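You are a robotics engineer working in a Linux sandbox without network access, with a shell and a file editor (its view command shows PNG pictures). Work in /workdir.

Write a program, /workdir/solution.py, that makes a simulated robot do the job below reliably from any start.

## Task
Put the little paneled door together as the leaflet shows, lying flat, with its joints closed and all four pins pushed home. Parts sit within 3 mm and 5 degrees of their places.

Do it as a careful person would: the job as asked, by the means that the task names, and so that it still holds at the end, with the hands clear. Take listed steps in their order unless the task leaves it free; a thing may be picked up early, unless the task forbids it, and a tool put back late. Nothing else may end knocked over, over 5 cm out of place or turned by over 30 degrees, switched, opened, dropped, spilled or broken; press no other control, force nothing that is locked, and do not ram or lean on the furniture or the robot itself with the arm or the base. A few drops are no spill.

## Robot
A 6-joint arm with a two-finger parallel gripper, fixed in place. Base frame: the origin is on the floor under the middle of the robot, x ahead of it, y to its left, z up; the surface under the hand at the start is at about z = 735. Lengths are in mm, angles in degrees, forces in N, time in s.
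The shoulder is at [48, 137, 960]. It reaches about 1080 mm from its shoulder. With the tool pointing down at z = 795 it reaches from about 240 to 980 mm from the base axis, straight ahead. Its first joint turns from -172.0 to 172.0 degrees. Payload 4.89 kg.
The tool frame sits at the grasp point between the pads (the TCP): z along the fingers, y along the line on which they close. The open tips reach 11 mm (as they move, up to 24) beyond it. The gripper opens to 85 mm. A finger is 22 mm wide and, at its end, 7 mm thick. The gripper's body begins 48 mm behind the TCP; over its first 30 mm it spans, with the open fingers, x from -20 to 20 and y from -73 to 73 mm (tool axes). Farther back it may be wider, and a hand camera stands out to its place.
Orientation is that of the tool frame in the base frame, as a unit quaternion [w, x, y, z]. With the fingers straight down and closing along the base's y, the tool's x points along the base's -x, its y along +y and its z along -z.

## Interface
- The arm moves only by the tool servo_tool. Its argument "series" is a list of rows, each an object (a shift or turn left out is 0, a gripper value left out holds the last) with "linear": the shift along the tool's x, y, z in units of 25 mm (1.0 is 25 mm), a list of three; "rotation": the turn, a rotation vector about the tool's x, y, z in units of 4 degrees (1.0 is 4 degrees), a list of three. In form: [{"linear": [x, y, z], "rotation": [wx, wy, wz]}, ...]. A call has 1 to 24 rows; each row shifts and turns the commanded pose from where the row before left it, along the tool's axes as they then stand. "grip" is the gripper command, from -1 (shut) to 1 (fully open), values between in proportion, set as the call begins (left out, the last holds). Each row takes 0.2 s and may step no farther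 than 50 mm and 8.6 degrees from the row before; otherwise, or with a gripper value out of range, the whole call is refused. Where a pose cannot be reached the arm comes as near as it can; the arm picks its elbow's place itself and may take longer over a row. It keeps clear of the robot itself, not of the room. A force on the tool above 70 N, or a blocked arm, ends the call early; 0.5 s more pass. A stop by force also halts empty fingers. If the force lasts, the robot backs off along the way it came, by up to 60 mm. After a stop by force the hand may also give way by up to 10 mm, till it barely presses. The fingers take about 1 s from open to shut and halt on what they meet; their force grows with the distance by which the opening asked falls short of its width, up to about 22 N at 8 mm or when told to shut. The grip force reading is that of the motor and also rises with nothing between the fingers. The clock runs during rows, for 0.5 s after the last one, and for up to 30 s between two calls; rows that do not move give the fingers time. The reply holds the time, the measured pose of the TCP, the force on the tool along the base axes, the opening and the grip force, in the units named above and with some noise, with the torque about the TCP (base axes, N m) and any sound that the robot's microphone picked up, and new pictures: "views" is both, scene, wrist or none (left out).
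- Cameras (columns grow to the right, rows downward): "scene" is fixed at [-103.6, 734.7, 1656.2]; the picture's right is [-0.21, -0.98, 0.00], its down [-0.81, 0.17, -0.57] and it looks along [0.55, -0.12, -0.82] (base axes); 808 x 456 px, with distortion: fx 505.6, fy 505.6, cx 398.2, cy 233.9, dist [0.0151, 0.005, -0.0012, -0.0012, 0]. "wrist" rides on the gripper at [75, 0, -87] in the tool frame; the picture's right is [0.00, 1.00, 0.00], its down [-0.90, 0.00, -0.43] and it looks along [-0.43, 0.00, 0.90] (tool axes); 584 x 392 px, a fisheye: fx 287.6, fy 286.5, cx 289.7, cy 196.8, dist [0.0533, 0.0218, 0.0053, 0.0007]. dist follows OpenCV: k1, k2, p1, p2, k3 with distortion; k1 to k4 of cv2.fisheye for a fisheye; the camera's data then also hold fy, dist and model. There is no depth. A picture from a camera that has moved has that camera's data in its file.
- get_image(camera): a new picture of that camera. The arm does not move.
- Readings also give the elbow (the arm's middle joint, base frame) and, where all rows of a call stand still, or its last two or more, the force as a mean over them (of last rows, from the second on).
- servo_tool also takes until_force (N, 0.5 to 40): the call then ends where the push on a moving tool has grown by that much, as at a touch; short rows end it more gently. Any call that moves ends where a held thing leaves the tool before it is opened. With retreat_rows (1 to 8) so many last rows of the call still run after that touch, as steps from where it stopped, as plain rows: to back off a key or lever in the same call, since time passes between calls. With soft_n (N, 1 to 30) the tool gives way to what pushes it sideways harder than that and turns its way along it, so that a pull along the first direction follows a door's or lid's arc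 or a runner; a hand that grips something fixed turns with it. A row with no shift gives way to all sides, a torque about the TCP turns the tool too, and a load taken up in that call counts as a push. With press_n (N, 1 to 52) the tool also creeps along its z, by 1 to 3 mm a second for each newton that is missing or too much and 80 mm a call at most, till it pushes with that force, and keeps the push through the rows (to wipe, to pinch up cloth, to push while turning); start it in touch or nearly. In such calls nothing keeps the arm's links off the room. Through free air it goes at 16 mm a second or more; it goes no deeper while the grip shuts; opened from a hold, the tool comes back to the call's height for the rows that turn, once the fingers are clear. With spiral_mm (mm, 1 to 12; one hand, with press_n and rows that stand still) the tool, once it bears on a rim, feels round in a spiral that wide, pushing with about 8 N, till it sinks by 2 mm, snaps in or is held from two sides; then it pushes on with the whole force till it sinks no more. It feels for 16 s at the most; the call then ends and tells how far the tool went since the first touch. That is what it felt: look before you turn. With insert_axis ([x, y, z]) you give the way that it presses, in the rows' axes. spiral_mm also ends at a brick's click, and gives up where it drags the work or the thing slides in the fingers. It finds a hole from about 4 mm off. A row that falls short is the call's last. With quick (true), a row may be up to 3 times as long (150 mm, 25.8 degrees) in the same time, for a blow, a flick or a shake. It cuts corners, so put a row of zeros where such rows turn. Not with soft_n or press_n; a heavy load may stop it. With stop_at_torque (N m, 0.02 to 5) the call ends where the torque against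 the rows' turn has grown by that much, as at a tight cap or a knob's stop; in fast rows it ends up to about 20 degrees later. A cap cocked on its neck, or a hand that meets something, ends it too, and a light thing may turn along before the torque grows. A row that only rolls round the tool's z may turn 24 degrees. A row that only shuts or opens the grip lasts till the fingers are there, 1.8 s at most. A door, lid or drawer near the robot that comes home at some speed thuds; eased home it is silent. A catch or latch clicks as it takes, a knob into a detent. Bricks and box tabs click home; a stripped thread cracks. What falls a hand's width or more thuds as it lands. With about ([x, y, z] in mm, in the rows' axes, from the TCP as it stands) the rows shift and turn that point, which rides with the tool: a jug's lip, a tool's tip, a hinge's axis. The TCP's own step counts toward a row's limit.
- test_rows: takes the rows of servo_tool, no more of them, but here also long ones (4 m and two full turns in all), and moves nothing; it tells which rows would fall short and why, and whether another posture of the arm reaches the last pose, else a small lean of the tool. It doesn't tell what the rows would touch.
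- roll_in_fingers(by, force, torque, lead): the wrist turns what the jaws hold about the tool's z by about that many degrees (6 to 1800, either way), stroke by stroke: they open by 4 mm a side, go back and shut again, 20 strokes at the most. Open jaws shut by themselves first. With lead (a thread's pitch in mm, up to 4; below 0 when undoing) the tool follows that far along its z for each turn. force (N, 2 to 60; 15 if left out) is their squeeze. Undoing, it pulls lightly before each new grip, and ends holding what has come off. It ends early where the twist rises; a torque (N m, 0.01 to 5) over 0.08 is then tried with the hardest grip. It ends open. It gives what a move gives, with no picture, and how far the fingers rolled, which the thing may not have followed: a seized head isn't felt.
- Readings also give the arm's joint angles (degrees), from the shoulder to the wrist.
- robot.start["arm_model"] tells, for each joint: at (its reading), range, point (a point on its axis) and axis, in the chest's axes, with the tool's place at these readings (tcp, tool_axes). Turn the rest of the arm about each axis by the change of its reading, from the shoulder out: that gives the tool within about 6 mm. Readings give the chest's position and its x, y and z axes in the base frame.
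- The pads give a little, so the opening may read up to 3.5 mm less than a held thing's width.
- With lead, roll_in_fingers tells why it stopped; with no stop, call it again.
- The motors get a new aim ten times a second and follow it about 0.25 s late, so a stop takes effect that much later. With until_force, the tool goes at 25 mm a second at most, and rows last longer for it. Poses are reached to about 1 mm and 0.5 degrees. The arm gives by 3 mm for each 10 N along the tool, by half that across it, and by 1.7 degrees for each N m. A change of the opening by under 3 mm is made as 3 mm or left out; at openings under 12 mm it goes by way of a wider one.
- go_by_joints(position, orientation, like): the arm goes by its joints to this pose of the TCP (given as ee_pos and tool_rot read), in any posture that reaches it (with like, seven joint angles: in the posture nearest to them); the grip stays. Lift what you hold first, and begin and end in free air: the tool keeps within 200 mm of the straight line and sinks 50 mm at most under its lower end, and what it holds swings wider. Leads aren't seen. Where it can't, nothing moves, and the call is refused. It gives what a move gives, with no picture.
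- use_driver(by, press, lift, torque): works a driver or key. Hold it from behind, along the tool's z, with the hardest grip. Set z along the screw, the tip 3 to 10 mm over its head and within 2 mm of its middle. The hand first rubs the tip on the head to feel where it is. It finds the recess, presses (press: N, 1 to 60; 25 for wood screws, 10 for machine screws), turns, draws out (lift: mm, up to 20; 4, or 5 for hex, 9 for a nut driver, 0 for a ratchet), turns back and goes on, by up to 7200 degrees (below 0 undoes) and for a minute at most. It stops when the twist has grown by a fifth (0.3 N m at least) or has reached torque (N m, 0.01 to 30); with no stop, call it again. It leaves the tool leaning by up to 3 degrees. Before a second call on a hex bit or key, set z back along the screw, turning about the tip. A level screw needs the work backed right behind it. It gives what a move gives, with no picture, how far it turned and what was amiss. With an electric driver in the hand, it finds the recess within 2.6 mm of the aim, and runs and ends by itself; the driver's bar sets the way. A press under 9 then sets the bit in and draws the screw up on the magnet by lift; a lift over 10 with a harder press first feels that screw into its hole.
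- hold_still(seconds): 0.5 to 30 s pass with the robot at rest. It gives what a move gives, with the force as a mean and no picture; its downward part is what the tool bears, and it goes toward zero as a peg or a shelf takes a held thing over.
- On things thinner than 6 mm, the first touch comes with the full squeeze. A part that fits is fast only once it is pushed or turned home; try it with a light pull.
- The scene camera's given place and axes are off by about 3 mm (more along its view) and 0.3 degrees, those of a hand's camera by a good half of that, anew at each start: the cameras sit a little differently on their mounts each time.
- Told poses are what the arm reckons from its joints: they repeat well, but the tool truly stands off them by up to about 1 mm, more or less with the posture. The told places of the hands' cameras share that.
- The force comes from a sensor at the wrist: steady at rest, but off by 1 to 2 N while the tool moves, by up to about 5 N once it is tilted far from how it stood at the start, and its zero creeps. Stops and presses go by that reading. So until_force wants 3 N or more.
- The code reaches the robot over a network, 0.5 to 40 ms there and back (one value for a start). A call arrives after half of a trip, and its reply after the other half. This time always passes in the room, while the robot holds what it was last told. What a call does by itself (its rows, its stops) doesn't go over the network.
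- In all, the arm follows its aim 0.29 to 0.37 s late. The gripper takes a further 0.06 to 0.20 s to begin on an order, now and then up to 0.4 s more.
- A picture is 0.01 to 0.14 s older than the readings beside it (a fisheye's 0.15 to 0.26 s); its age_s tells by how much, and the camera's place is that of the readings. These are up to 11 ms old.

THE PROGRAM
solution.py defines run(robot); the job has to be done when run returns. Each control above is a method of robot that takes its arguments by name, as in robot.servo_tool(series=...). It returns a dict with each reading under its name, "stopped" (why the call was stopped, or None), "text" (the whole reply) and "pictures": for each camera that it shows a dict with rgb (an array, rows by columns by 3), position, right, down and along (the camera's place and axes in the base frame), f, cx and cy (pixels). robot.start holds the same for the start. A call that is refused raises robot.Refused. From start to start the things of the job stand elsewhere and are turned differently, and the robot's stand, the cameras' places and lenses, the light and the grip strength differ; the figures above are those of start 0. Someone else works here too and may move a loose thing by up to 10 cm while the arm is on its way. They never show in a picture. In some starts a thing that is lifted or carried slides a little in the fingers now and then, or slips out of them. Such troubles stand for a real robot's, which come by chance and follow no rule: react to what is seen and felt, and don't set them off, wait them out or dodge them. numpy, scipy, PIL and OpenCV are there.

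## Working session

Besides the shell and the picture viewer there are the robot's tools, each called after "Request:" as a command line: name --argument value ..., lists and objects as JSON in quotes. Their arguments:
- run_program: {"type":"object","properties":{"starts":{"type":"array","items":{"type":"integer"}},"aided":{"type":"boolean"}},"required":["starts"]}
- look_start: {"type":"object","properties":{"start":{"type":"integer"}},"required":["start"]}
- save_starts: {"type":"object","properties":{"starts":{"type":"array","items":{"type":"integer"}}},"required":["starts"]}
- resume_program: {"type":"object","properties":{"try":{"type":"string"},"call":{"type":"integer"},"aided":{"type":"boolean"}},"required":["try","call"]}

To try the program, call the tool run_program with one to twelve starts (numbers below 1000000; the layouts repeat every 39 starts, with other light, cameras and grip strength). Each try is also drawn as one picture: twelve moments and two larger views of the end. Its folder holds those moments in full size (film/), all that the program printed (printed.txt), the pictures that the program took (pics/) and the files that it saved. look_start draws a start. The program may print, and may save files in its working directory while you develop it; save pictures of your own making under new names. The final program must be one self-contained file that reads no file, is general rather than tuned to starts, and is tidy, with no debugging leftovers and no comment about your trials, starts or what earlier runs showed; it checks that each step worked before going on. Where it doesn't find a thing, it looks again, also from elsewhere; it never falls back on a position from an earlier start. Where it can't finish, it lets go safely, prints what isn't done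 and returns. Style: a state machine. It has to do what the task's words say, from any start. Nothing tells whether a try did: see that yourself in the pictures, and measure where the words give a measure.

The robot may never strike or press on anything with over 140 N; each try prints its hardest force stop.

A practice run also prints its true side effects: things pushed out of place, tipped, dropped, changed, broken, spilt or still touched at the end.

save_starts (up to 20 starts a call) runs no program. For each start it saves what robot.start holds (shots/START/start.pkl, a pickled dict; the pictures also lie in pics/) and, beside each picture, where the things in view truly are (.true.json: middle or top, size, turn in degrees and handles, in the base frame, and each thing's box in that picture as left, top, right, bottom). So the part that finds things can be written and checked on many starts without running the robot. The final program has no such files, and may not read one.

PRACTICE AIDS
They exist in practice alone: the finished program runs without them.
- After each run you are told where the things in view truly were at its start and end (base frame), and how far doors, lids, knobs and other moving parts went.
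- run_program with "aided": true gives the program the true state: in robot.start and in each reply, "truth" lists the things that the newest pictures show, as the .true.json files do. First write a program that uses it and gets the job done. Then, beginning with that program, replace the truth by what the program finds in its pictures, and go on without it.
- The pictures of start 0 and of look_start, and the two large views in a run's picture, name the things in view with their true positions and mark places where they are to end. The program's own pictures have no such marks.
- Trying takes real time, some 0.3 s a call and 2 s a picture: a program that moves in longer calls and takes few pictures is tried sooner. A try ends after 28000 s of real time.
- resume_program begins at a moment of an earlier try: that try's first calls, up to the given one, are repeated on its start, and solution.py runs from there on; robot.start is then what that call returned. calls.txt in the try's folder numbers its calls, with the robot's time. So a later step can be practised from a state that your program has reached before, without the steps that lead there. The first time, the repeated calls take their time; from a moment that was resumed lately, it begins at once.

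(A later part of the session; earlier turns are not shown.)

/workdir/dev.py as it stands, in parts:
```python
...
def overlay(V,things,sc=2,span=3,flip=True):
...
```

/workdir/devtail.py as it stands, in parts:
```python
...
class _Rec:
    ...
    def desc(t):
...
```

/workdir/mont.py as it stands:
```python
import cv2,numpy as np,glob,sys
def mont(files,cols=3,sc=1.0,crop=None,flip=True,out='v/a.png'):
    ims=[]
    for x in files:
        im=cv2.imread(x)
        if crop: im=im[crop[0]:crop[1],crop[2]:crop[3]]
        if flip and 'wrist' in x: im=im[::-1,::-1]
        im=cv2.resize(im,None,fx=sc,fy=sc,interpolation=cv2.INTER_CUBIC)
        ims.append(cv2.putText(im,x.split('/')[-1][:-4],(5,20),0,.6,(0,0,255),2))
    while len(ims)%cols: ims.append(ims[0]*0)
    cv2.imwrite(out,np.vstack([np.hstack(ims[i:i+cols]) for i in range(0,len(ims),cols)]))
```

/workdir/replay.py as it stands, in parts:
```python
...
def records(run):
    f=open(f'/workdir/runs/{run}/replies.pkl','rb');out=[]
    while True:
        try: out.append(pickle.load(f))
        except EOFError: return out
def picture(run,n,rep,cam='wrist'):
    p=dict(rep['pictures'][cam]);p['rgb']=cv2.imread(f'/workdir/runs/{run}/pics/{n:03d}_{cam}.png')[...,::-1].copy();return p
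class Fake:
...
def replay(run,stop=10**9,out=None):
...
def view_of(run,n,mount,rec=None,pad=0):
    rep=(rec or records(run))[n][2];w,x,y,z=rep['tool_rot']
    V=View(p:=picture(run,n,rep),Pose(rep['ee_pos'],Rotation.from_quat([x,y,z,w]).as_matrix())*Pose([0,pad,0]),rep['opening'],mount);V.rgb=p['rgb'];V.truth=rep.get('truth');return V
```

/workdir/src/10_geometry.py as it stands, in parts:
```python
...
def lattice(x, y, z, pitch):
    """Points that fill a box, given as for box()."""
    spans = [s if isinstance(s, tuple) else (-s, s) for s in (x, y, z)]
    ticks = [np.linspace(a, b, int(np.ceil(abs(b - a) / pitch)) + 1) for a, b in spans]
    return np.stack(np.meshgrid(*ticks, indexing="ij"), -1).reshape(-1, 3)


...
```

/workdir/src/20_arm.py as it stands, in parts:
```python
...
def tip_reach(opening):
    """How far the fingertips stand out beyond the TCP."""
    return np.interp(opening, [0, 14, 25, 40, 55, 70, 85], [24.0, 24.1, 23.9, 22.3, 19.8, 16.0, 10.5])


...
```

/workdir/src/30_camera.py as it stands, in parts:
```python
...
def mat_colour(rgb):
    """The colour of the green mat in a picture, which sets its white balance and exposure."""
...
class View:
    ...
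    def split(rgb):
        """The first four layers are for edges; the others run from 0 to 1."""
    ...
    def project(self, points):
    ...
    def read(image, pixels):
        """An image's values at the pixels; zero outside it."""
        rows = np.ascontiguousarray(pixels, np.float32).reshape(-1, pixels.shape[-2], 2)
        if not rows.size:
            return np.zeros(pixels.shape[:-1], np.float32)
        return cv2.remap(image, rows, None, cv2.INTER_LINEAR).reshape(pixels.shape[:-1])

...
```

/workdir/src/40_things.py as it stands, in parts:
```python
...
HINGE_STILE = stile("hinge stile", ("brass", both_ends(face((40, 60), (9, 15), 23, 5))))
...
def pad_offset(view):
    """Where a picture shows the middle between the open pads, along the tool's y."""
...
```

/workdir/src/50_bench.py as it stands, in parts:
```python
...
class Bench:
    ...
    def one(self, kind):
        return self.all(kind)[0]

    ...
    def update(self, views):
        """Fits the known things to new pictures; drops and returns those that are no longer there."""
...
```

```bash
cd /workdir; cut -c1-190 runs/012_start1/trace.txt | head -190
```

```text
 19   46s   GONE end rail(310.5,-23.1,-37.7d) L0.12 err[-1.3,-0.4,-0.3d]
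 19   46s SETBACK <run_path>.Setback: the end rail is not where it was @ ['run', 'survey', 'examine_groove', 'look']
 33   76s SURVEY mount [ 0.2   0.73 -0.29 -0.11 -0.05 -0.06] pads -0.72
 33   76s       hinge stile(0.1,-0.3,0.0d) L1.00 SET 
 33   76s       batten(0.0,32.7,0.0d) L1.00 
 33   76s       knob stile(-26.6,-236.2,175.1d) L1.00 err[-1.1,-1.2,-0.4d] 
 33   76s       pin holder(-214.6,-225.5,0.0d) L1.00 
 33   76s       end rail(-87.6,-148.7,11.3d) L1.00 err[-0.9,-0.6,-0.2d] g1.9
 33   76s       middle rail(160.5,-97.2,143.7d) L0.99 err[-1.0,-1.1,0.2d] 
 33   76s       panel(-352.3,-139.9,33.3d) L0.95 err[-1.2,-1.4,-0.3d] 
 33   76s       panel(257.3,-251.5,129.9d) L0.98 err[-0.2,-1.2,-0.6d] 
 33   76s       pin(-337.3,-246.1,z0.0,t0) L0.99 err[-1.2,-1.1,z0.0] 
 33   76s       pin(41.2,-157.8,z0.0,t0) L0.99 err[-1.3,-0.4,z0.0] 
 33   76s       pin(-309.1,26.5,z0.0,t0) L0.99 err[-1.6,-0.9,z0.0] 
 33   76s       pin(-256.9,-141.8,z0.0,t0) L0.97 err[-0.8,-0.7,z0.0] 
 33   76s       end rail(310.6,-23.1,-37.7d) L1.00 err[-1.2,-0.5,-0.2d] g0.9
 33   76s CARRY end rail(-87.6,-148.7,11.3d) L1.00 err[-0.9,-0.6,-0.2d] turn-169 lean0 op60 cost2 -> (-90,-105)
 35   84s   look end rail(-87.7,-148.8,11.3d) L1.00 err[-1.0,-0.7,-0.2d]
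 37   88s     move ok miss [-0.7  0.1 -0. ] F [-0.  0.  0.] op60.3
 38   90s     grip 40.0 23N
 41   98s     move STOP stopped in row 8: the force on the tool  miss [-0.4  0.4  2.2] F [ 0. -0.  1.] op40.0
 45  104s   look end rail(-91.9,-107.3,-89.9d) L1.00 err[-1.2,-0.7,-0.5d]
 45  104s SLIDE end rail(-91.9,-107.3,-89.9d) L1.00 err[-1.2,-0.7,-0.5d] turn90 lean0 op60 cost0 -> (-90,-66)
 47  106s   look end rail(-92.0,-107.4,-89.9d) L1.00 err[-1.3,-0.9,-0.4d]
 49  109s     move ok miss [-0.2 -0.4  0.1] F [0. 0. 0.] op60.3
 50  111s     grip 40.0 23N
 51  112s     move ok miss [-0.5 -0.2  0.2] F [-0.  0.  0.] op40.0
 52  115s     move STOP stopped in row 8: the force on the tool  miss [-0.1 -2.8  0.2] F [ 0. -1.  0.] op40.0
 56  120s   look end rail(-91.8,-64.6,-89.9d) L1.00 err[-0.5,-0.7,-0.4d] SET
 56  120s PLUG pin(41.1,-157.8,z0.0,t0) L1.00 err[-1.4,-0.4,z0.0] turn82 lean0 op34 cost0 -> (-237,-247)
 58  124s   look pin(41.2,-158.1,z0.0,t0) L1.00 err[-1.3,-0.7,z0.0]
 60  129s     move ok miss [-0.   0.4  0.5] F [-0.  0.  0.] op33.5
 61  130s     grip 14.0 22N
 63  135s   held before [ 0.   0.  45.9] [ 0.  0. -1.]
 64  136s   held after [-2.3  1.4 49.6] [ 0.02  0.   -1.  ] pin(-239.7,-245.0,z61.9,t1) L1.00 err[-1.3,0.8,z-3.1] pin holder(-214.7,-225.6,-0.1d) L1.00 err[-0.8,-1.0,-0.6d]
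 67  140s     move ok miss [-0.6  0.2  0.2] F [0. 0. 0.] op14.0
 71  144s   GONE knob stile(-26.5,-236.0,175.1d) L0.00 err[-66.5,35.6,-0.4d]
 71  144s SETBACK <run_path>.Setback: the knob stile is not where it was @ ['park', 'bring', 'plug', 'look']
 85  172s SURVEY mount [ 0.2   0.73 -0.29 -0.11 -0.05 -0.06] pads -0.72
 85  172s       hinge stile(-1.5,0.6,0.1d) L1.00 SET 
 85  172s       batten(0.0,32.7,0.0d) L1.00 
 85  172s       pin holder(-214.8,-226.3,0.6d) L1.00 
 85  172s       end rail(-91.8,-64.6,-89.9d) L1.00 err[-0.5,-0.7,-0.4d] SET g1.9
 85  172s       middle rail(160.6,-97.2,143.7d) L1.00 err[-0.9,-1.1,0.1d] 
 85  172s       panel(-352.2,-139.7,33.3d) L0.97 err[-1.1,-1.2,-0.2d] 
 85  172s       panel(257.4,-251.6,129.9d) L0.96 err[-0.1,-1.4,-0.6d] 
 85  172s       pin(-337.2,-245.9,z0.0,t0) L0.98 err[-1.2,-1.0,z0.0] 
 85  172s       pin(-236.6,-248.5,z9.4,t0) L1.00 err[-1.3,-0.2,z-0.6] 
 85  172s       pin(-309.0,26.6,z0.0,t0) L0.99 err[-1.5,-0.7,z0.0] 
 85  172s       pin(-256.9,-141.7,z0.0,t0) L0.96 err[-0.7,-0.6,z0.0] 
 85  172s       end rail(310.6,-23.2,-37.8d) L1.00 err[-1.2,-0.6,-0.3d] g1.8
 85  172s       knob stile(38.8,-272.5,175.6d) L1.00 err[-1.2,-0.9,0.1d] 
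 85  172s CARRY middle rail(160.6,-97.2,143.7d) L1.00 err[-0.9,-1.1,0.1d] turn144 lean0 op60 cost1 -> (-1,-104)
 87  179s   look middle rail(160.4,-97.2,143.6d) L1.00 err[-1.1,-1.0,0.1d]
 89  182s     move ok miss [-0.  -0.1 -0.2] F [-0. -0.  0.] op60.1
 90  184s     grip 40.0 23N
 93  192s     move STOP stopped in row 8: the force on the tool  miss [-0.3  0.   2. ] F [0. 1. 1.] op40.0
 97  196s   look middle rail(-3.3,-105.4,90.3d) L1.00 err[-0.7,-0.5,-0.2d]
 97  196s SLIDE middle rail(-3.3,-105.4,90.3d) L1.00 err[-0.7,-0.5,-0.2d] turn90 lean0 op60 cost0 -> (-1,-64)
 99  198s   look middle rail(-3.5,-105.5,90.2d) L1.00 err[-0.8,-0.5,-0.3d]
101  202s     move ok miss [0.4 0.2 0.2] F [ 0. -0.  0.] op60.3
102  203s     grip 40.0 23N
103  204s     move ok miss [-0.   0.5  0.3] F [-0. -0.  0.] op40.0
104  207s     move ok miss [ 0.6 -3.   0.4] F [ 2. -9.  2.] op40.0
108  212s   look middle rail(-2.6,-64.3,89.8d) L1.00 err[-0.9,-0.7,0.2d] SET
108  212s CARRY end rail(310.4,-23.4,-37.8d) L- err[-1.4,-0.7,-0.3d] turn-38 lean0 op60 cost2 -> (88,-105)
110  218s   look end rail(310.5,-23.1,-37.8d) L1.00 err[-1.3,-0.4,-0.4d]
112  222s     move ok miss [-0.2  0.6  0.8] F [-0.  0. -0.] op60.3
113  224s     grip 40.0 23N
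116  233s     move STOP stopped in row 8: the force on the tool  miss [-0.2  1.   2.6] F [ 0. -0.  0.] op40.0
120  238s   look end rail(86.1,-103.1,89.8d) L1.00 err[-1.4,-0.7,0.2d]
120  238s SLIDE end rail(86.1,-103.1,89.8d) L1.00 err[-1.4,-0.7,0.2d] turn90 lean0 op60 cost0 -> (88,-64)
122  240s   look end rail(86.2,-103.1,89.8d) L1.00 err[-1.3,-0.7,0.2d]
124  244s     move ok miss [0.  0.2 0.5] F [-0.  0.  0.] op60.3
125  246s     grip 40.0 22N
126  246s     move ok miss [-0.3  0.   0.8] F [-1.  0.  2.] op40.0
127  249s     move STOP stopped in row 8: the force on the tool  miss [-0.3 -2.9  0.6] F [-0. -0. -0.] op40.0
131  253s   look end rail(86.6,-64.3,90.0d) L1.00 err[-0.8,-0.2,-0.6d] SET
131  253s PLUG pin(-256.9,-141.7,z0.0,t0) L- err[-0.7,-0.6,z0.0] turn112 lean0 op34 cost0 -> (87,-5)
133  260s   look pin(-256.8,-142.0,z0.0,t0) L1.00 err[-0.6,-0.9,z0.0]
135  264s     move ok miss [ 0.2 -0.3  0.5] F [0. 1. 0.] op34.3
136  266s     grip 14.0 23N
138  271s   held before [ 0.   0.  45.9] [ 0.  0. -1.]
139  272s   held after [-2.1  1.2 48.8] [-0.  0. -1.] pin(86.1,-2.9,z55.1,t0) L1.00 err[-0.9,2.1,z-3.9] hinge stile(-3.1,0.7,-0.1d) L0.99 err[-0.4,-0.4,-0.6d] SET
141  274s     move STOP stopped in row 5: the force on the tool  miss [ 0.1  0.4 16.9] F [-0.  0.  0.] op13.5
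144  278s     move ok miss [0.4 0.1 0.4] F [ 0. -0.  0.] op13.5
148  283s   look pin(87.2,-4.7,z0.7,t0) L1.00 err[-0.4,-0.5,z-1.3]
148  283s PRESS pin(87.2,-4.7,z0.7,t0) L1.00 err[-0.4,-0.5,z-1.3]
150  286s     grip 0.0 17N
152  290s     move STOP stopped in row 8: the force on the tool  miss [-0.2  0.5  6.3] F [0. 1. 1.] op0.0
154  292s PLUG pin(-308.6,26.1,z0.0,t0) L- err[-1.1,-1.2,z0.0] turn112 lean8 op34 cost2 -> (-93,-4)
156  298s   look pin(-308.8,26.2,z0.0,t0) L1.00 err[-1.3,-1.2,z0.0]
158  302s     move ok miss [ 0.3 -0.2 -0.1] F [-0.  0.  0.] op34.3
159  303s     grip 13.5 23N
161  307s   held before [ 3.7  0.  47.1] [-0.14  0.   -0.99]
162  308s   held after [ 3.4  2.  47.4] [-0.14 -0.   -0.99] pin(-94.4,-4.5,z57.8,t0) L1.00 err[-1.2,-0.9,z-0.2] hinge stile(-3.4,0.2,0.1d) L0.96 err[-0.7,-0.9,0.5d] SET
164  311s     move ok miss [-0.4 -0.1  0.6] F [-0.  0.  3.] op13.5
168  316s   look pin(-93.4,-5.2,z0.6,t0) L1.00 err[-0.9,-1.0,z-1.4]
168  316s PRESS pin(-93.4,-5.2,z0.6,t0) L1.00 err[-0.9,-1.0,z-1.4]
170  319s     grip 0.0 18N
172  323s     move STOP stopped in row 8: the force on the tool  miss [0.3 0.1 6.2] F [-0.  0.  2.] op0.0
174  325s CARRY knob stile(38.4,-272.5,175.8d) L- err[-1.5,-0.9,0.2d] turn116 lean0 op42 cost1 -> (242,-78)
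176  329s   look knob stile(38.4,-272.7,175.6d) L1.00 err[-1.5,-1.1,0.1d]
178  334s     move ok miss [ 0.2 -0.6  0.3] F [ 0. -0. -0.] op42.4
179  335s     grip 21.6 22N
182  343s     move STOP stopped in row 8: the force on the tool  miss [ 0.4 -0.2  2.2] F [-0.  1.  0.] op21.6
186  348s   look knob stile(242.6,-78.3,120.3d) L1.00 err[-0.9,-0.1,-0.2d]
186  348s CARRY panel(256.1,-251.4,129.8d) L- err[-1.4,-1.1,-0.7d] turn130 lean0 op80 cost1 -> (42,-197)
188  352s   look panel(256.6,-251.1,130.0d) L1.00 err[-0.9,-0.8,-0.5d]
190  355s     move ok miss [-0.6 -0.4  0.1] F [0. 0. 0.] op80.3
191  357s     grip 60.1 23N
194  365s     move STOP stopped in row 8: the force on the tool  miss [-0.1  0.2  2.1] F [-0.  0.  0.] op60.1
198  370s   look panel(40.2,-197.2,90.1d) L1.00 err[-0.4,-0.4,-0.5d]
198  370s SLIDE panel(40.2,-197.2,90.1d) L1.00 err[-0.4,-0.4,-0.5d] turn90 lean0 op80 cost5 -> (43,-141)
200  372s   look panel(40.0,-197.0,90.2d) L0.80 err[-0.6,-0.2,-0.4d]
202  375s     move ok miss [-0.   0.1  0.3] F [0. 0. 0.] op80.1
203  377s     grip 60.1 22N
204  378s     move ok miss [ 0.3 -0.1  0.3] F [-0.  0. -0.] op60.1
205  381s     move ok miss [-0.2 -0.5  0.3] F [ 0.  0. -0.] op60.1
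209  385s   look panel(41.7,-141.1,89.9d) L0.99 err[-1.1,-0.0,0.3d]
209  385s PUSH panel(41.7,-141.1,89.9d) L0.99 err[-1.1,-0.0,0.3d] lean0 d76.1 op20
212  391s     move ok miss [-0.4 -0.2  0.1] F [ 0.  0. -0.] op19.5
213  395s     move ok miss [-0.4 -0.2  0.4] F [ 0. -0. -0.] op19.5
217  400s   look panel(42.1,-65.4,90.2d) L0.89 err[-1.3,-0.6,0.7d] SET
217  400s CARRY panel(-352.0,-139.2,33.3d) L- err[-0.9,-0.7,-0.2d] turn33 lean0 op80 cost2 -> (-49,-197)
219  404s   look panel(-351.7,-139.4,33.3d) L0.79 err[-0.7,-0.9,-0.2d]
221  408s     move ok miss [0.  0.7 0.7] F [0. 0. 0.] op80.3
222  410s     grip 60.1 23N
225  418s     move STOP stopped in row 8: the force on the tool  miss [0.  0.4 2.7] F [ 0. -0.  0.] op60.1
229  423s   look panel(-50.8,-196.9,90.0d) L0.88 err[-1.0,-0.4,0.4d]
229  423s SLIDE panel(-50.8,-196.9,90.0d) L0.88 err[-1.0,-0.4,0.4d] turn90 lean0 op80 cost5 -> (-49,-141)
231  425s   look panel(-50.6,-197.3,89.9d) L0.99 err[-0.8,-0.8,0.4d]
233  429s     move ok miss [ 0.2 -0.2  0.4] F [ 0.  0. -0.] op80.1
234  431s     grip 60.1 23N
235  432s     move ok miss [0.3 0.3 0.4] F [-0.  0. -0.] op60.1
236  435s     move ok miss [0.  0.5 0.6] F [ 1. -1.  2.] op60.1
240  440s   look panel(-50.5,-140.5,89.2d) L0.77 err[-0.6,-1.6,-0.3d]
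240  440s PUSH panel(-50.5,-140.5,89.2d) L0.77 err[-0.6,-1.6,-0.3d] lean0 d76.1 op20
243  445s     move ok miss [-0.2  0.6  0.2] F [-0.  0.  0.] op20.0
244  449s     move ok miss [0.3 0.  0.1] F [ 0.  0. -0.] op20.0
248  454s   look panel(-50.2,-65.0,90.4d) L0.77 err[-1.6,-0.3,-0.2d]
248  454s PUSH panel(-50.2,-65.0,90.4d) L0.77 err[-1.6,-0.3,-0.2d] lean0 d-2.4 op20
251  459s     move ok miss [ 0.3 -0.3  0.2] F [ 0. -0.  0.] op20.0
252  460s     move ok miss [0.1 0.4 0.4] F [ 0. -0. -0.] op20.0
256  465s   GONE pin(86.6,-9.3,z2.4,t0) L0.26 err[-1.0,-5.1,z0.4] SET
256  465s SETBACK <run_path>.Setback: the pin is not where it was @ ['fit_parts', 'advance', 'push', 'look']
270  492s EXAMINE pin(-93.3,-7.6,z4.4,t0) L0.38 err[-0.8,-3.4,z2.4] SET
277  517s SURVEY mount [ 0.2   0.73 -0.29 -0.11 -0.05 -0.06] pads -0.72
277  517s       hinge stile(-3.3,-2.7,-0.1d) L0.83 err[-0.6,-3.8,0.4d] SET 
277  517s       batten(0.0,32.7,0.0d) L1.00 
277  517s       pin holder(-214.9,-226.3,0.6d) L1.00 err[-1.2,-0.3,0.1d] 
277  517s       end rail(-94.6,-65.2,-91.3d) L1.00 err[-0.5,-1.0,0.2d] SET g2.4
277  517s       middle rail(-2.8,-65.3,90.1d) L0.98 err[-0.5,-1.0,-0.4d] SET 
277  517s       panel(-50.0,-65.0,90.1d) L0.85 err[-1.5,-0.4,-0.5d] 
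277  517s       panel(42.0,-65.4,89.8d) L1.00 err[-1.3,-0.6,0.2d] SET 
277  517s       pin(-337.3,-245.9,z0.0,t0) L1.00 err[-1.3,-1.0,z0.0] 
277  517s       pin(-236.6,-248.5,z9.5,t0) L1.00 err[-1.3,-0.1,z-0.5] 
277  517s       end rail(86.4,-65.5,89.9d) L0.99 err[-1.0,-1.4,0.4d] SET g3.3
277  517s       knob stile(242.7,-78.4,120.3d) L1.00 err[-0.7,-0.2,-0.3d] 
277  517s       pin(86.7,-7.8,z2.0,t0) L1.00 err[-0.9,-3.6,z0.0] 
277  517s       pin(-93.3,-7.6,z2.0,t0) L1.00 err[-0.8,-3.4,z0.0] 
277  517s PRESS pin(86.7,-7.8,z2.0,t0) L1.00 err[-0.9,-3.6,z0.0]
279  526s     grip 0.0 19N
281  529s     move STOP stopped in row 8: the force on the tool  miss [0.1 0.1 6.2] F [0. 0. 1.] op0.0
283  532s PRESS pin(-93.3,-7.6,z2.0,t0) L1.00 err[-0.8,-3.4,z0.0]
285  536s     grip 0.0 19N
287  540s     move STOP stopped in row 8: the force on the tool  miss [-0.3  0.2  6.2] F [0. 1. 1.] op0.0
289  542s PUSH panel(-50.0,-65.0,90.1d) L0.85 err[-1.5,-0.4,-0.5d] lean0 d-2.3 op20
292  548s     move ok miss [ 0.1 -0.2 -0.1] F [ 1.  0. -0.] op20.0
293  549s     move ok miss [ 0.2  0.1 -0.1] F [ 1. -0. -0.] op20.0
297  553s   GONE pin(86.7,-9.4,z2.0,t0) L0.22 err[-0.9,-5.2,z0.0] SET
297  553s SETBACK <run_path>.Setback: the pin is not where it was @ ['fit_parts', 'advance', 'push', 'look']
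311  579s EXAMINE pin(-93.2,-7.4,z5.2,t0) L0.37 err[-0.8,-3.2,z3.2] SET
318  605s SURVEY mount [ 0.2   0.73 -0.29 -0.11 -0.05 -0.06] pads -0.72
318  605s       hinge stile(-3.2,-2.6,-0.1d) L0.84 err[-0.5,-3.7,0.3d] SET 
318  605s       batten(0.0,32.7,0.0d) L1.00 
318  605s       pin holder(-214.9,-226.3,0.7d) L1.00 err[-1.2,-0.4,0.1d] 
318  605s       end rail(-94.5,-65.1,-91.3d) L1.00 err[-0.4,-0.9,0.2d] SET g2.4
318  605s       middle rail(-2.8,-65.3,90.1d) L0.98 err[-0.5,-0.9,-0.4d] SET 
318  605s       panel(-50.1,-64.8,90.2d) L0.98 err[-1.6,-0.2,-0.4d] 
318  605s       panel(42.0,-65.1,89.8d) L1.00 err[-1.3,-0.3,0.3d] SET 
318  605s       pin(-337.3,-246.0,z0.0,t0) L0.97 err[-1.3,-1.1,z0.0] 
318  605s       pin(-236.6,-248.6,z9.6,t0) L1.00 err[-1.3,-0.2,z-0.4] 
318  605s       end rail(86.4,-65.4,89.9d) L1.00 err[-0.9,-1.3,0.4d] SET g3.3
318  605s       knob stile(242.8,-78.4,120.3d) L1.00 err[-0.7,-0.2,-0.3d] 
318  605s       pin(86.8,-7.8,z2.0,t0) L1.00 err[-0.8,-3.6,z0.0] 
318  605s       pin(-93.2,-7.4,z2.0,t0) L1.00 err[-0.8,-3.2,z0.0] 
318  605s PRESS pin(86.8,-7.8,z2.0,t0) L1.00 err[-0.8,-3.6,z0.0]
320  614s     grip 0.0 18N
322  617s     move STOP stopped in row 8: the force on the tool  miss [ 0.  -0.7  6.3] F [ 0. -0.  0.] op0.0
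```

```bash
cd /workdir && cat > a1.py <<'E'
exec(open('replay.py').read())
from mont import mont
run='012_start1';rec=records(run)
print(rec[139][2]['truth'][:2])
J=replay(run,33);B=J.bench
print([round(pad_offset(v),2) for v in J.views.values()])
ims=[]
for n in (35,139):
    V=view_of(run,n,B.mount,rec)
    im=cv2.resize(V.rgb[...,::-1],None,fx=3,fy=3,interpolation=cv2.INTER_CUBIC)
    for s in (1,-1):
        pts=V.tool(lattice(11,(s*V.opening/2,)*2,(tip_reach(V.opening)-30,tip_reach(V.opening)),3))
        for p in V.project(pts): cv2.circle(im,tuple(np.rint(((p+.5)*3-.5)*16).astype(int)),14,(0,0,255),-1,shift=4)
    for p in V.project(V.tool(lattice(0,0,(10,50),2))): cv2.circle(im,tuple(np.rint(((p+.5)*3-.5)*16).astype(int)),14,(255,0,0),-1,shift=4)
    ims.append(im[3*170:3*330,3*150:3*430][::-1,::-1])
cv2.imwrite('v/a.png',np.vstack(ims))
E
python3 a1.py; cut -c1-190 runs/012_start7/trace.txt | grep -v "move ok" | head -70
```

```text
[{'name': 'knob stile', 'centre': [389.0, 376.0, 756.0], 'size': [220.0, 40.0, 43.0], 'yaw': 124.0, 'tilt': 0, 'foot_top_z': [735.0, 778.0]}, {'name': 'drilled end rail', 'centre': [470.0, 608.0, 746.0], 'size': [40.0, 148.0, 22.0], 'yaw': -51.0, 'tilt': 0, 'foot_top_z': [735.0, 757.0]}]
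 19   45s   GONE hinge stile(-0.1,-0.3,-0.0d) L0.00 SET end rail(-208.0,-75.0,-83.0d) L0.00 err[0.4,-0.1,0.5d]
 19   45s SETBACK <run_path>.Setback: the hinge stile is not where it was @ ['run', 'survey', 'examine_groove', 'look']
 33   72s SURVEY mount [-1.22 -0.88  2.05  0.15 -0.07  0.08] pads -0.02
 33   72s       batten(0.0,32.7,0.0d) L1.00 
 33   72s       knob stile(-69.3,-193.0,-88.4d) L1.00 err[0.5,0.1,0.2d] 
 33   72s       pin holder(-215.1,-225.2,-0.1d) L0.96 
 33   72s       end rail(284.8,-53.7,-151.7d) L0.99 err[1.0,0.6,-0.1d] g1.2
 33   72s       middle rail(60.7,-150.9,40.5d) L0.99 err[0.0,0.5,0.0d] 
 33   72s       panel(269.4,-181.6,1.7d) L0.95 err[0.4,0.3,0.2d] 
 33   72s       panel(-314.4,-115.2,169.8d) L0.96 err[0.5,0.3,0.4d] 
 33   72s       pin(-259.0,-26.2,z0.0,t0) L0.99 err[0.5,0.4,z0.0] 
 33   72s       pin(-219.7,-292.2,z0.0,t0) L1.00 err[0.5,-0.3,z0.0] 
 33   72s       pin(-137.0,-200.9,z0.0,t0) L1.00 err[0.9,0.5,z0.0] 
 33   72s       pin(75.5,-298.2,z0.0,t0) L0.99 err[0.4,0.2,z0.0] 
 33   72s       hinge stile(-0.2,-0.3,0.1d) L1.00 SET 
 33   72s       end rail(-208.0,-75.0,-83.0d) L1.00 err[0.5,-0.0,0.5d] g1.1
 33   72s CARRY middle rail(60.7,-150.9,40.5d) L0.99 err[0.0,0.5,0.0d] turn40 lean0 op60 cost1 -> (-0,-105)
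 35   79s   look middle rail(60.6,-150.7,40.4d) L1.00 err[-0.1,0.7,-0.0d]
 38   84s     grip 39.9 45N
 41   91s     move STOP stopped in row 8: the force on the tool  miss [ 0.2 -0.1  2.7] F [ 0. -1.  0.] op39.9
 45   96s   look middle rail(0.9,-106.3,89.8d) L1.00 err[0.8,0.6,0.4d]
 45   96s SLIDE middle rail(0.9,-106.3,89.8d) L1.00 err[0.8,0.6,0.4d] turn90 lean0 op60 cost0 -> (-0,-65)
 47   98s   look middle rail(1.0,-106.3,89.8d) L1.00 err[0.8,0.6,0.4d]
 50  104s     grip 39.9 43N
 52  108s     move STOP stopped in row 8: the force on the tool  miss [-0.4 -2.5  0. ] F [ 0. -2.  0.] op39.9
 56  112s   look middle rail(0.2,-64.4,90.0d) L1.00 err[-0.1,0.5,-0.5d] SET
 56  112s CARRY end rail(284.8,-53.7,-151.7d) L- err[1.0,0.6,-0.1d] turn-152 lean0 op60 cost3 -> (90,-104)
 58  118s   look end rail(284.7,-53.8,-151.8d) L1.00 err[1.0,0.4,-0.2d]
 61  123s     grip 39.9 45N
 64  132s     move STOP stopped in row 8: the force on the tool  miss [-0.2  0.2  2. ] F [-0. -0.  1.] op39.9
 68  136s   look end rail(91.2,-102.4,89.9d) L1.00 err[0.6,-0.0,0.5d]
 68  136s SLIDE end rail(91.2,-102.4,89.9d) L1.00 err[0.6,-0.0,0.5d] turn90 lean0 op60 cost0 -> (90,-65)
 70  138s   look end rail(91.1,-102.6,89.9d) L0.99 err[0.4,-0.2,0.5d]
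 73  143s     grip 39.9 44N
 75  147s     move STOP stopped in row 7: the force on the tool  miss [-0.2 -3.5  0.2] F [ 0. -2.  0.] op39.9
 79  152s   look end rail(90.9,-64.5,89.9d) L1.00 err[0.9,0.3,-0.5d] SET
 79  152s CARRY knob stile(-69.4,-193.2,-88.5d) L0.78 err[0.5,-0.1,0.1d] turn92 lean0 op42 cost0 -> (234,-36)
 81  155s   look knob stile(-69.4,-193.0,-88.4d) L1.00 err[0.4,0.1,0.2d]
 84  161s     grip 0.0 34N
 84  161s SETBACK <run_path>.Setback: the knob stile is not in the fingers @ ['bring', 'carry', 'take', 'check_hold']
100  189s SURVEY mount [-1.22 -0.88  2.05  0.15 -0.07  0.08] pads -0.02
100  189s       batten(0.0,32.7,0.0d) L1.00 
100  189s       pin holder(-215.0,-225.3,-0.1d) L0.96 
100  189s       end rail(91.0,-64.6,90.0d) L1.00 err[1.0,0.2,-0.5d] SET g1.2
100  189s       middle rail(0.4,-64.9,89.9d) L1.00 err[0.0,-0.0,0.5d] SET 
100  189s       panel(269.5,-181.7,1.7d) L0.97 err[0.5,0.2,0.2d] 
100  189s       panel(-314.4,-115.2,169.8d) L0.96 err[0.5,0.2,0.3d] 
100  189s       pin(-259.0,-26.2,z0.0,t0) L1.00 err[0.4,0.4,z0.0] 
100  189s       pin(-219.6,-292.4,z0.0,t0) L1.00 err[0.7,-0.5,z0.0] 
100  189s       pin(-137.0,-201.0,z0.0,t0) L1.00 err[0.9,0.5,z0.0] 
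100  189s       pin(75.6,-298.4,z0.0,t0) L0.99 err[0.5,0.1,z0.0] 
100  189s       hinge stile(0.8,0.6,-0.0d) L1.00 SET 
100  189s       end rail(-208.0,-75.0,-83.0d) L1.00 err[0.5,-0.1,0.5d] g5.2
100  189s       knob stile(-81.9,-153.7,-88.1d) L1.00 err[0.2,0.3,0.5d] 
100  189s CARRY knob stile(-81.9,-153.7,-88.1d) L1.00 err[0.2,0.3,0.5d] turn92 lean0 op42 cost0 -> (214,-6)
102  197s   look knob stile(-82.0,-153.5,-88.2d) L1.00 err[0.1,0.4,0.4d]
105  203s     grip 21.6 45N
112  216s   look knob stile(211.8,-5.1,-105.0d) L1.00 err[0.4,0.5,-0.4d]
112  216s CARRY end rail(-208.0,-75.0,-83.0d) L- err[0.5,-0.1,0.5d] turn97 lean0 op60 cost0 -> (-89,-104)
114  220s   look end rail(-208.3,-75.1,-83.1d) L1.00 err[0.1,-0.1,0.5d]
117  226s     grip 39.9 43N
120  232s     move STOP stopped in row 8: the force on the tool  miss [-0.2  0.2  2.8] F [-0. -0.  1.] op39.9
124  237s   look end rail(-88.9,-103.7,-90.1d) L1.00 err[0.4,-0.2,0.5d]
124  237s SLIDE end rail(-88.9,-103.7,-90.1d) L1.00 err[0.4,-0.2,0.5d] turn90 lean0 op60 cost0 -> (-89,-65)
126  239s   look end rail(-88.9,-104.0,-90.0d) L1.00 err[0.3,-0.5,0.5d]
129  244s     grip 39.9 45N
131  248s     move STOP stopped in row 8: the force on the tool  miss [ 0.1 -3.9 -0.2] F [ 0. -1.  0.] op39.9
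135  253s   look end rail(-88.2,-64.6,-90.0d) L1.00 err[0.4,-0.3,-0.4d] SET
135  253s PLUG pin(75.6,-298.4,z0.0,t0) L- err[0.5,0.1,z0.0] turn81 lean0 op34 cost0 -> (91,-4)
137  258s   look pin(75.2,-298.2,z0.0,t0) L1.00 err[0.1,0.2,z0.0][ WARN:0@1.325] global loadsave.cpp:275 findDecoder imread_('/workdir/runs/012_start1/pics/005_wrist.png'): can't open/read file: check file path/integrity
Traceback (most recent call last):
  File "/workdir/a1.py", line 5, in <module>
    J=replay(run,33);B=J.bench
  File "<string>", line 34, in replay
  File "/workdir/src/80_job.py", line 53, in run
    state = self.handlers[state]()
  File "<string>", line 37, in g
  File "/workdir/src/80_job.py", line 106, in survey
    views.append(self.worker.view())
                 ~~~~~~~~~~~~~~~~^^
  File "<string>", line 30, in view
  File "/workdir/src/70_hands.py", line 32, in view
    picture = self.arm.picture()
  File "/workdir/src/20_arm.py", line 184, in picture
    self.read(self.robot.servo_tool(series=[self.REST], views="wrist"))
              ~~~~~~~~~~~~~~~~~~~~~^^^^^^^^^^^^^^^^^^^^^^^^^^^^^^^^^^^
  File "<string>", line 22, in call
  File "<string>", line 12, in picture
TypeError: 'NoneType' object is not subscriptable
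```

View /workdir/v/a.png

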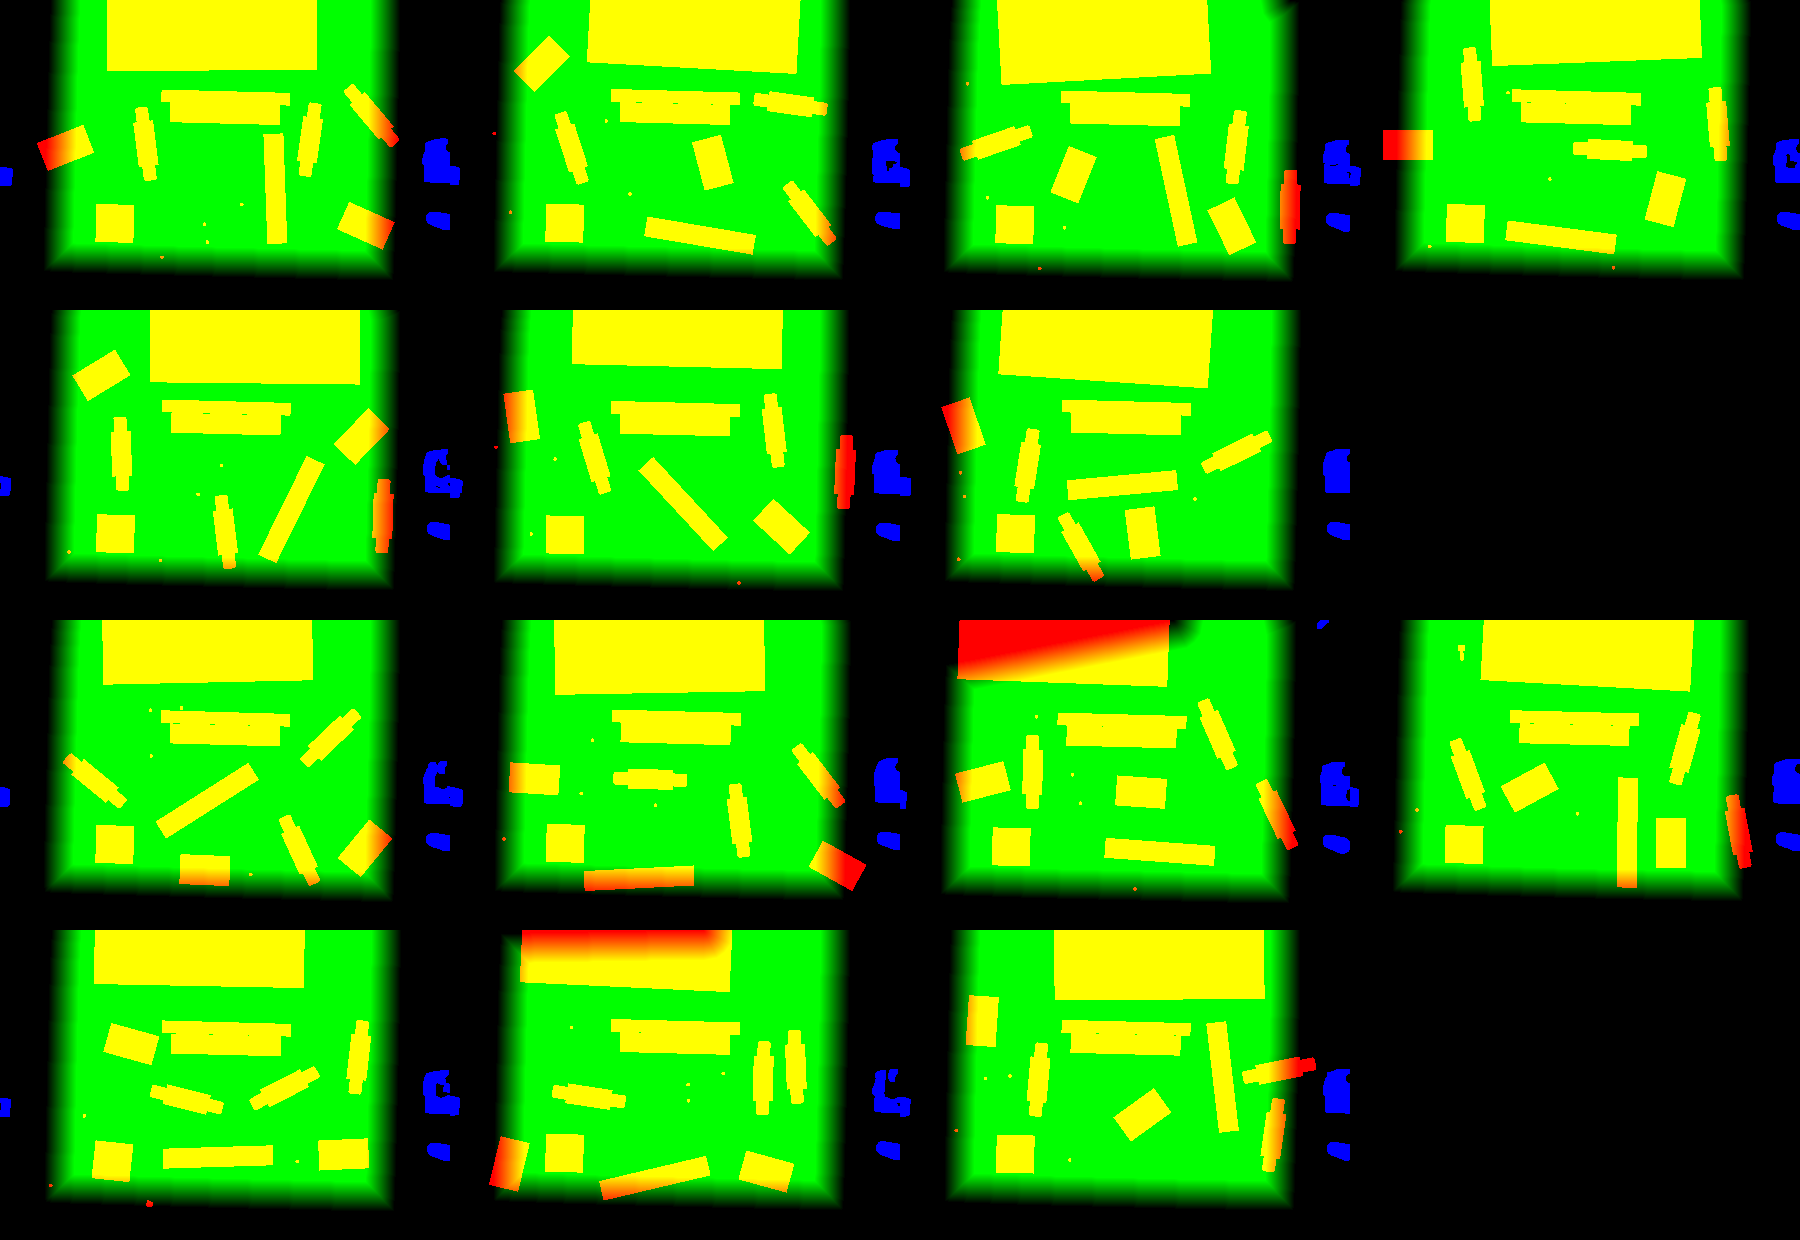

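```bash
cd /workdir && python3 - <<'E'
import re
s=open('replay.py').read()
s=s.replace("""def picture(run,n,rep,cam='wrist'):
    p=dict(rep['pictures'][cam]);p['rgb']=cv2.imread(f'/workdir/runs/{run}/pics/{n:03d}_{cam}.png')[...,::-1].copy();return p""",
"""@functools.lru_cache(None)
def picfiles(run):
    rec=records(run);out={}
    for cam in ('wrist','scene'):
        ns=[n for n in range(1,len(rec)) if cam in rec[n][2]['pictures']]
        fs=sorted(glob.glob(f'/workdir/runs/{run}/pics/*_{cam}.png'),key=lambda f:int(f.split('/')[-1].split('_')[0]))[1:]
        out.update({(n,cam):f for n,f in zip(ns,fs)})
    return out
def picture(run,n,rep,cam='wrist'):
    p=dict(rep['pictures'][cam]);p['rgb']=cv2.imread(picfiles(run)[n,cam])[...,::-1].copy();return p""")
open('replay.py','w').write(s)
E
python3 a1.py
```

```text
[{'name': 'knob stile', 'centre': [389.0, 376.0, 756.0], 'size': [220.0, 40.0, 43.0], 'yaw': 124.0, 'tilt': 0, 'foot_top_z': [735.0, 778.0]}, {'name': 'drilled end rail', 'centre': [470.0, 608.0, 746.0], 'size': [40.0, 148.0, 22.0], 'yaw': -51.0, 'tilt': 0, 'foot_top_z': [735.0, 757.0]}]
While finding the parts: the end rail is not where it was.
[np.float64(-2.34), np.float64(0.83), np.float64(-0.72), np.float64(0.43), np.float64(-0.6), np.float64(-1.35), np.float64(-2.32), np.float64(-0.99), np.float64(1.14), np.float64(-1.37), np.float64(-1.5), np.float64(-2.39), np.float64(-1.35), np.float64(-2.09), np.float64(-1.35), np.float64(-1.87)]
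```

View /workdir/v/a.png

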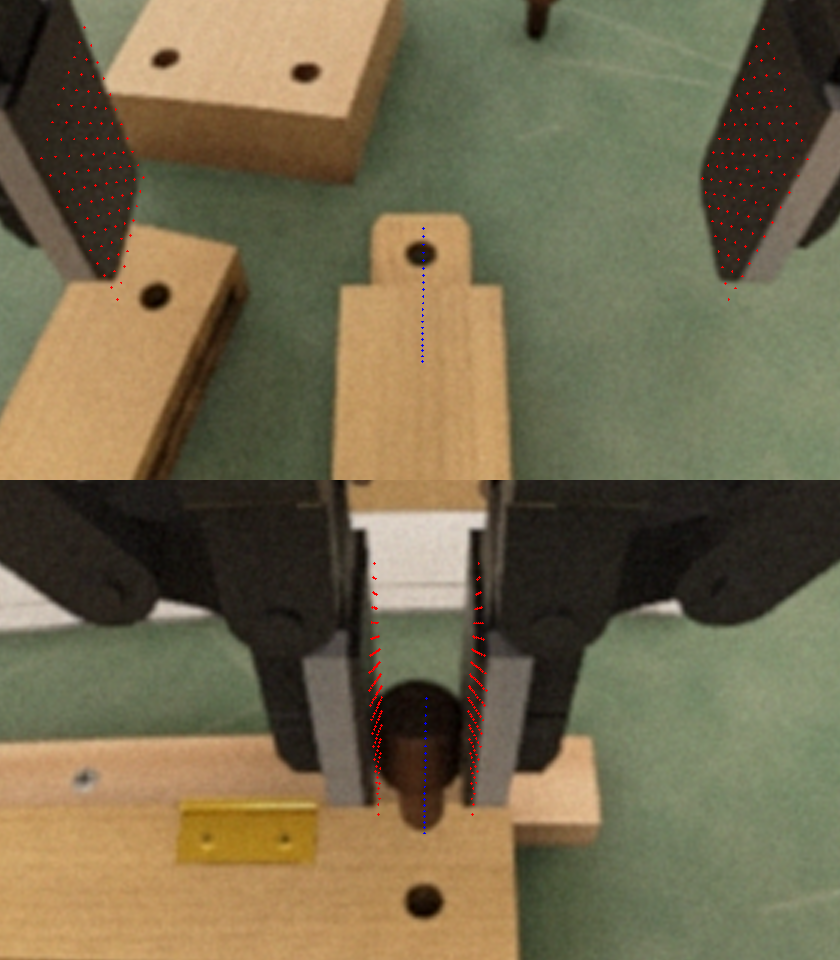

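```bash
cd /workdir && cat > a2.py <<'E'
exec(open('replay.py').read())
ims=[]
for run,n in (('012_start1',19),('012_start7',19),('012_start1',248),('012_start1',217)):
    J=replay(run,n-1);B=J.bench;rec=records(run)
    V=view_of(run,n,B.mount,rec)
    print(run,n,mat_colour(V.rgb.astype(np.float32)),[mat_colour(v.rgb.astype(np.float32)).round().astype(int).tolist() for v in list(J.views.values())[-7:]])
    print(J.desc(B.one(HINGE_STILE)))
    if n>100: B.update([V]);print(J.desc(B.one(HINGE_STILE)))
    ims.append(overlay(V,B.things,sc=1.5) if 0 else cv2.resize(overlay(V,B.things),None,fx=.8,fy=.8,interpolation=cv2.INTER_AREA))
cv2.imwrite('v/a.png',np.vstack([np.hstack(ims[:2]),np.hstack(ims[2:])]))
E
time python3 a2.py
```

```text
012_start1 19 [122.48 133.   105.44] [[130, 139, 110], [122, 132, 104], [107, 118, 91], [118, 127, 100], [128, 137, 108], [121, 130, 102], [132, 141, 112]]
hinge stile(0.0,-0.1,0.1d) L1.00 SET
012_start7 19 [168.8  190.33 154.16] [[147, 166, 136], [131, 151, 121], [136, 157, 126], [151, 170, 139], [161, 181, 149], [149, 168, 136], [154, 174, 141]]
hinge stile(-0.1,-0.3,-0.0d) L1.00 SET
While finding the parts: the end rail is not where it was.
While fitting the three rails: the knob stile is not where it was.
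012_start1 248 [122.76 133.08 105.32] [[126, 135, 107], [132, 143, 113], [130, 140, 111], [118, 129, 101], [118, 127, 100], [118, 127, 100], [128, 138, 110]]
hinge stile(-3.3,0.4,0.1d) L0.94 err[-0.6,-0.7,0.5d] SET
hinge stile(-3.3,-2.6,0.0d) L0.96 err[-0.6,-3.7,0.5d] SET
While finding the parts: the end rail is not where it was.
While fitting the three rails: the knob stile is not where it was.
012_start1 217 [129.68 139.58 110.7 ] [[115, 126, 99], [125, 134, 106], [121, 130, 102], [121, 129, 102], [125, 134, 106], [126, 135, 107], [132, 143, 113]]
hinge stile(-2.5,-0.1,-0.3d) L0.96 err[-0.6,-0.6,-0.8d] SET
hinge stile(-2.9,-0.4,-0.3d) L1.00 err[-1.0,-0.9,-0.9d] SET
real	1m49.596s
user	1m45.754s
sys	0m1.207s
```

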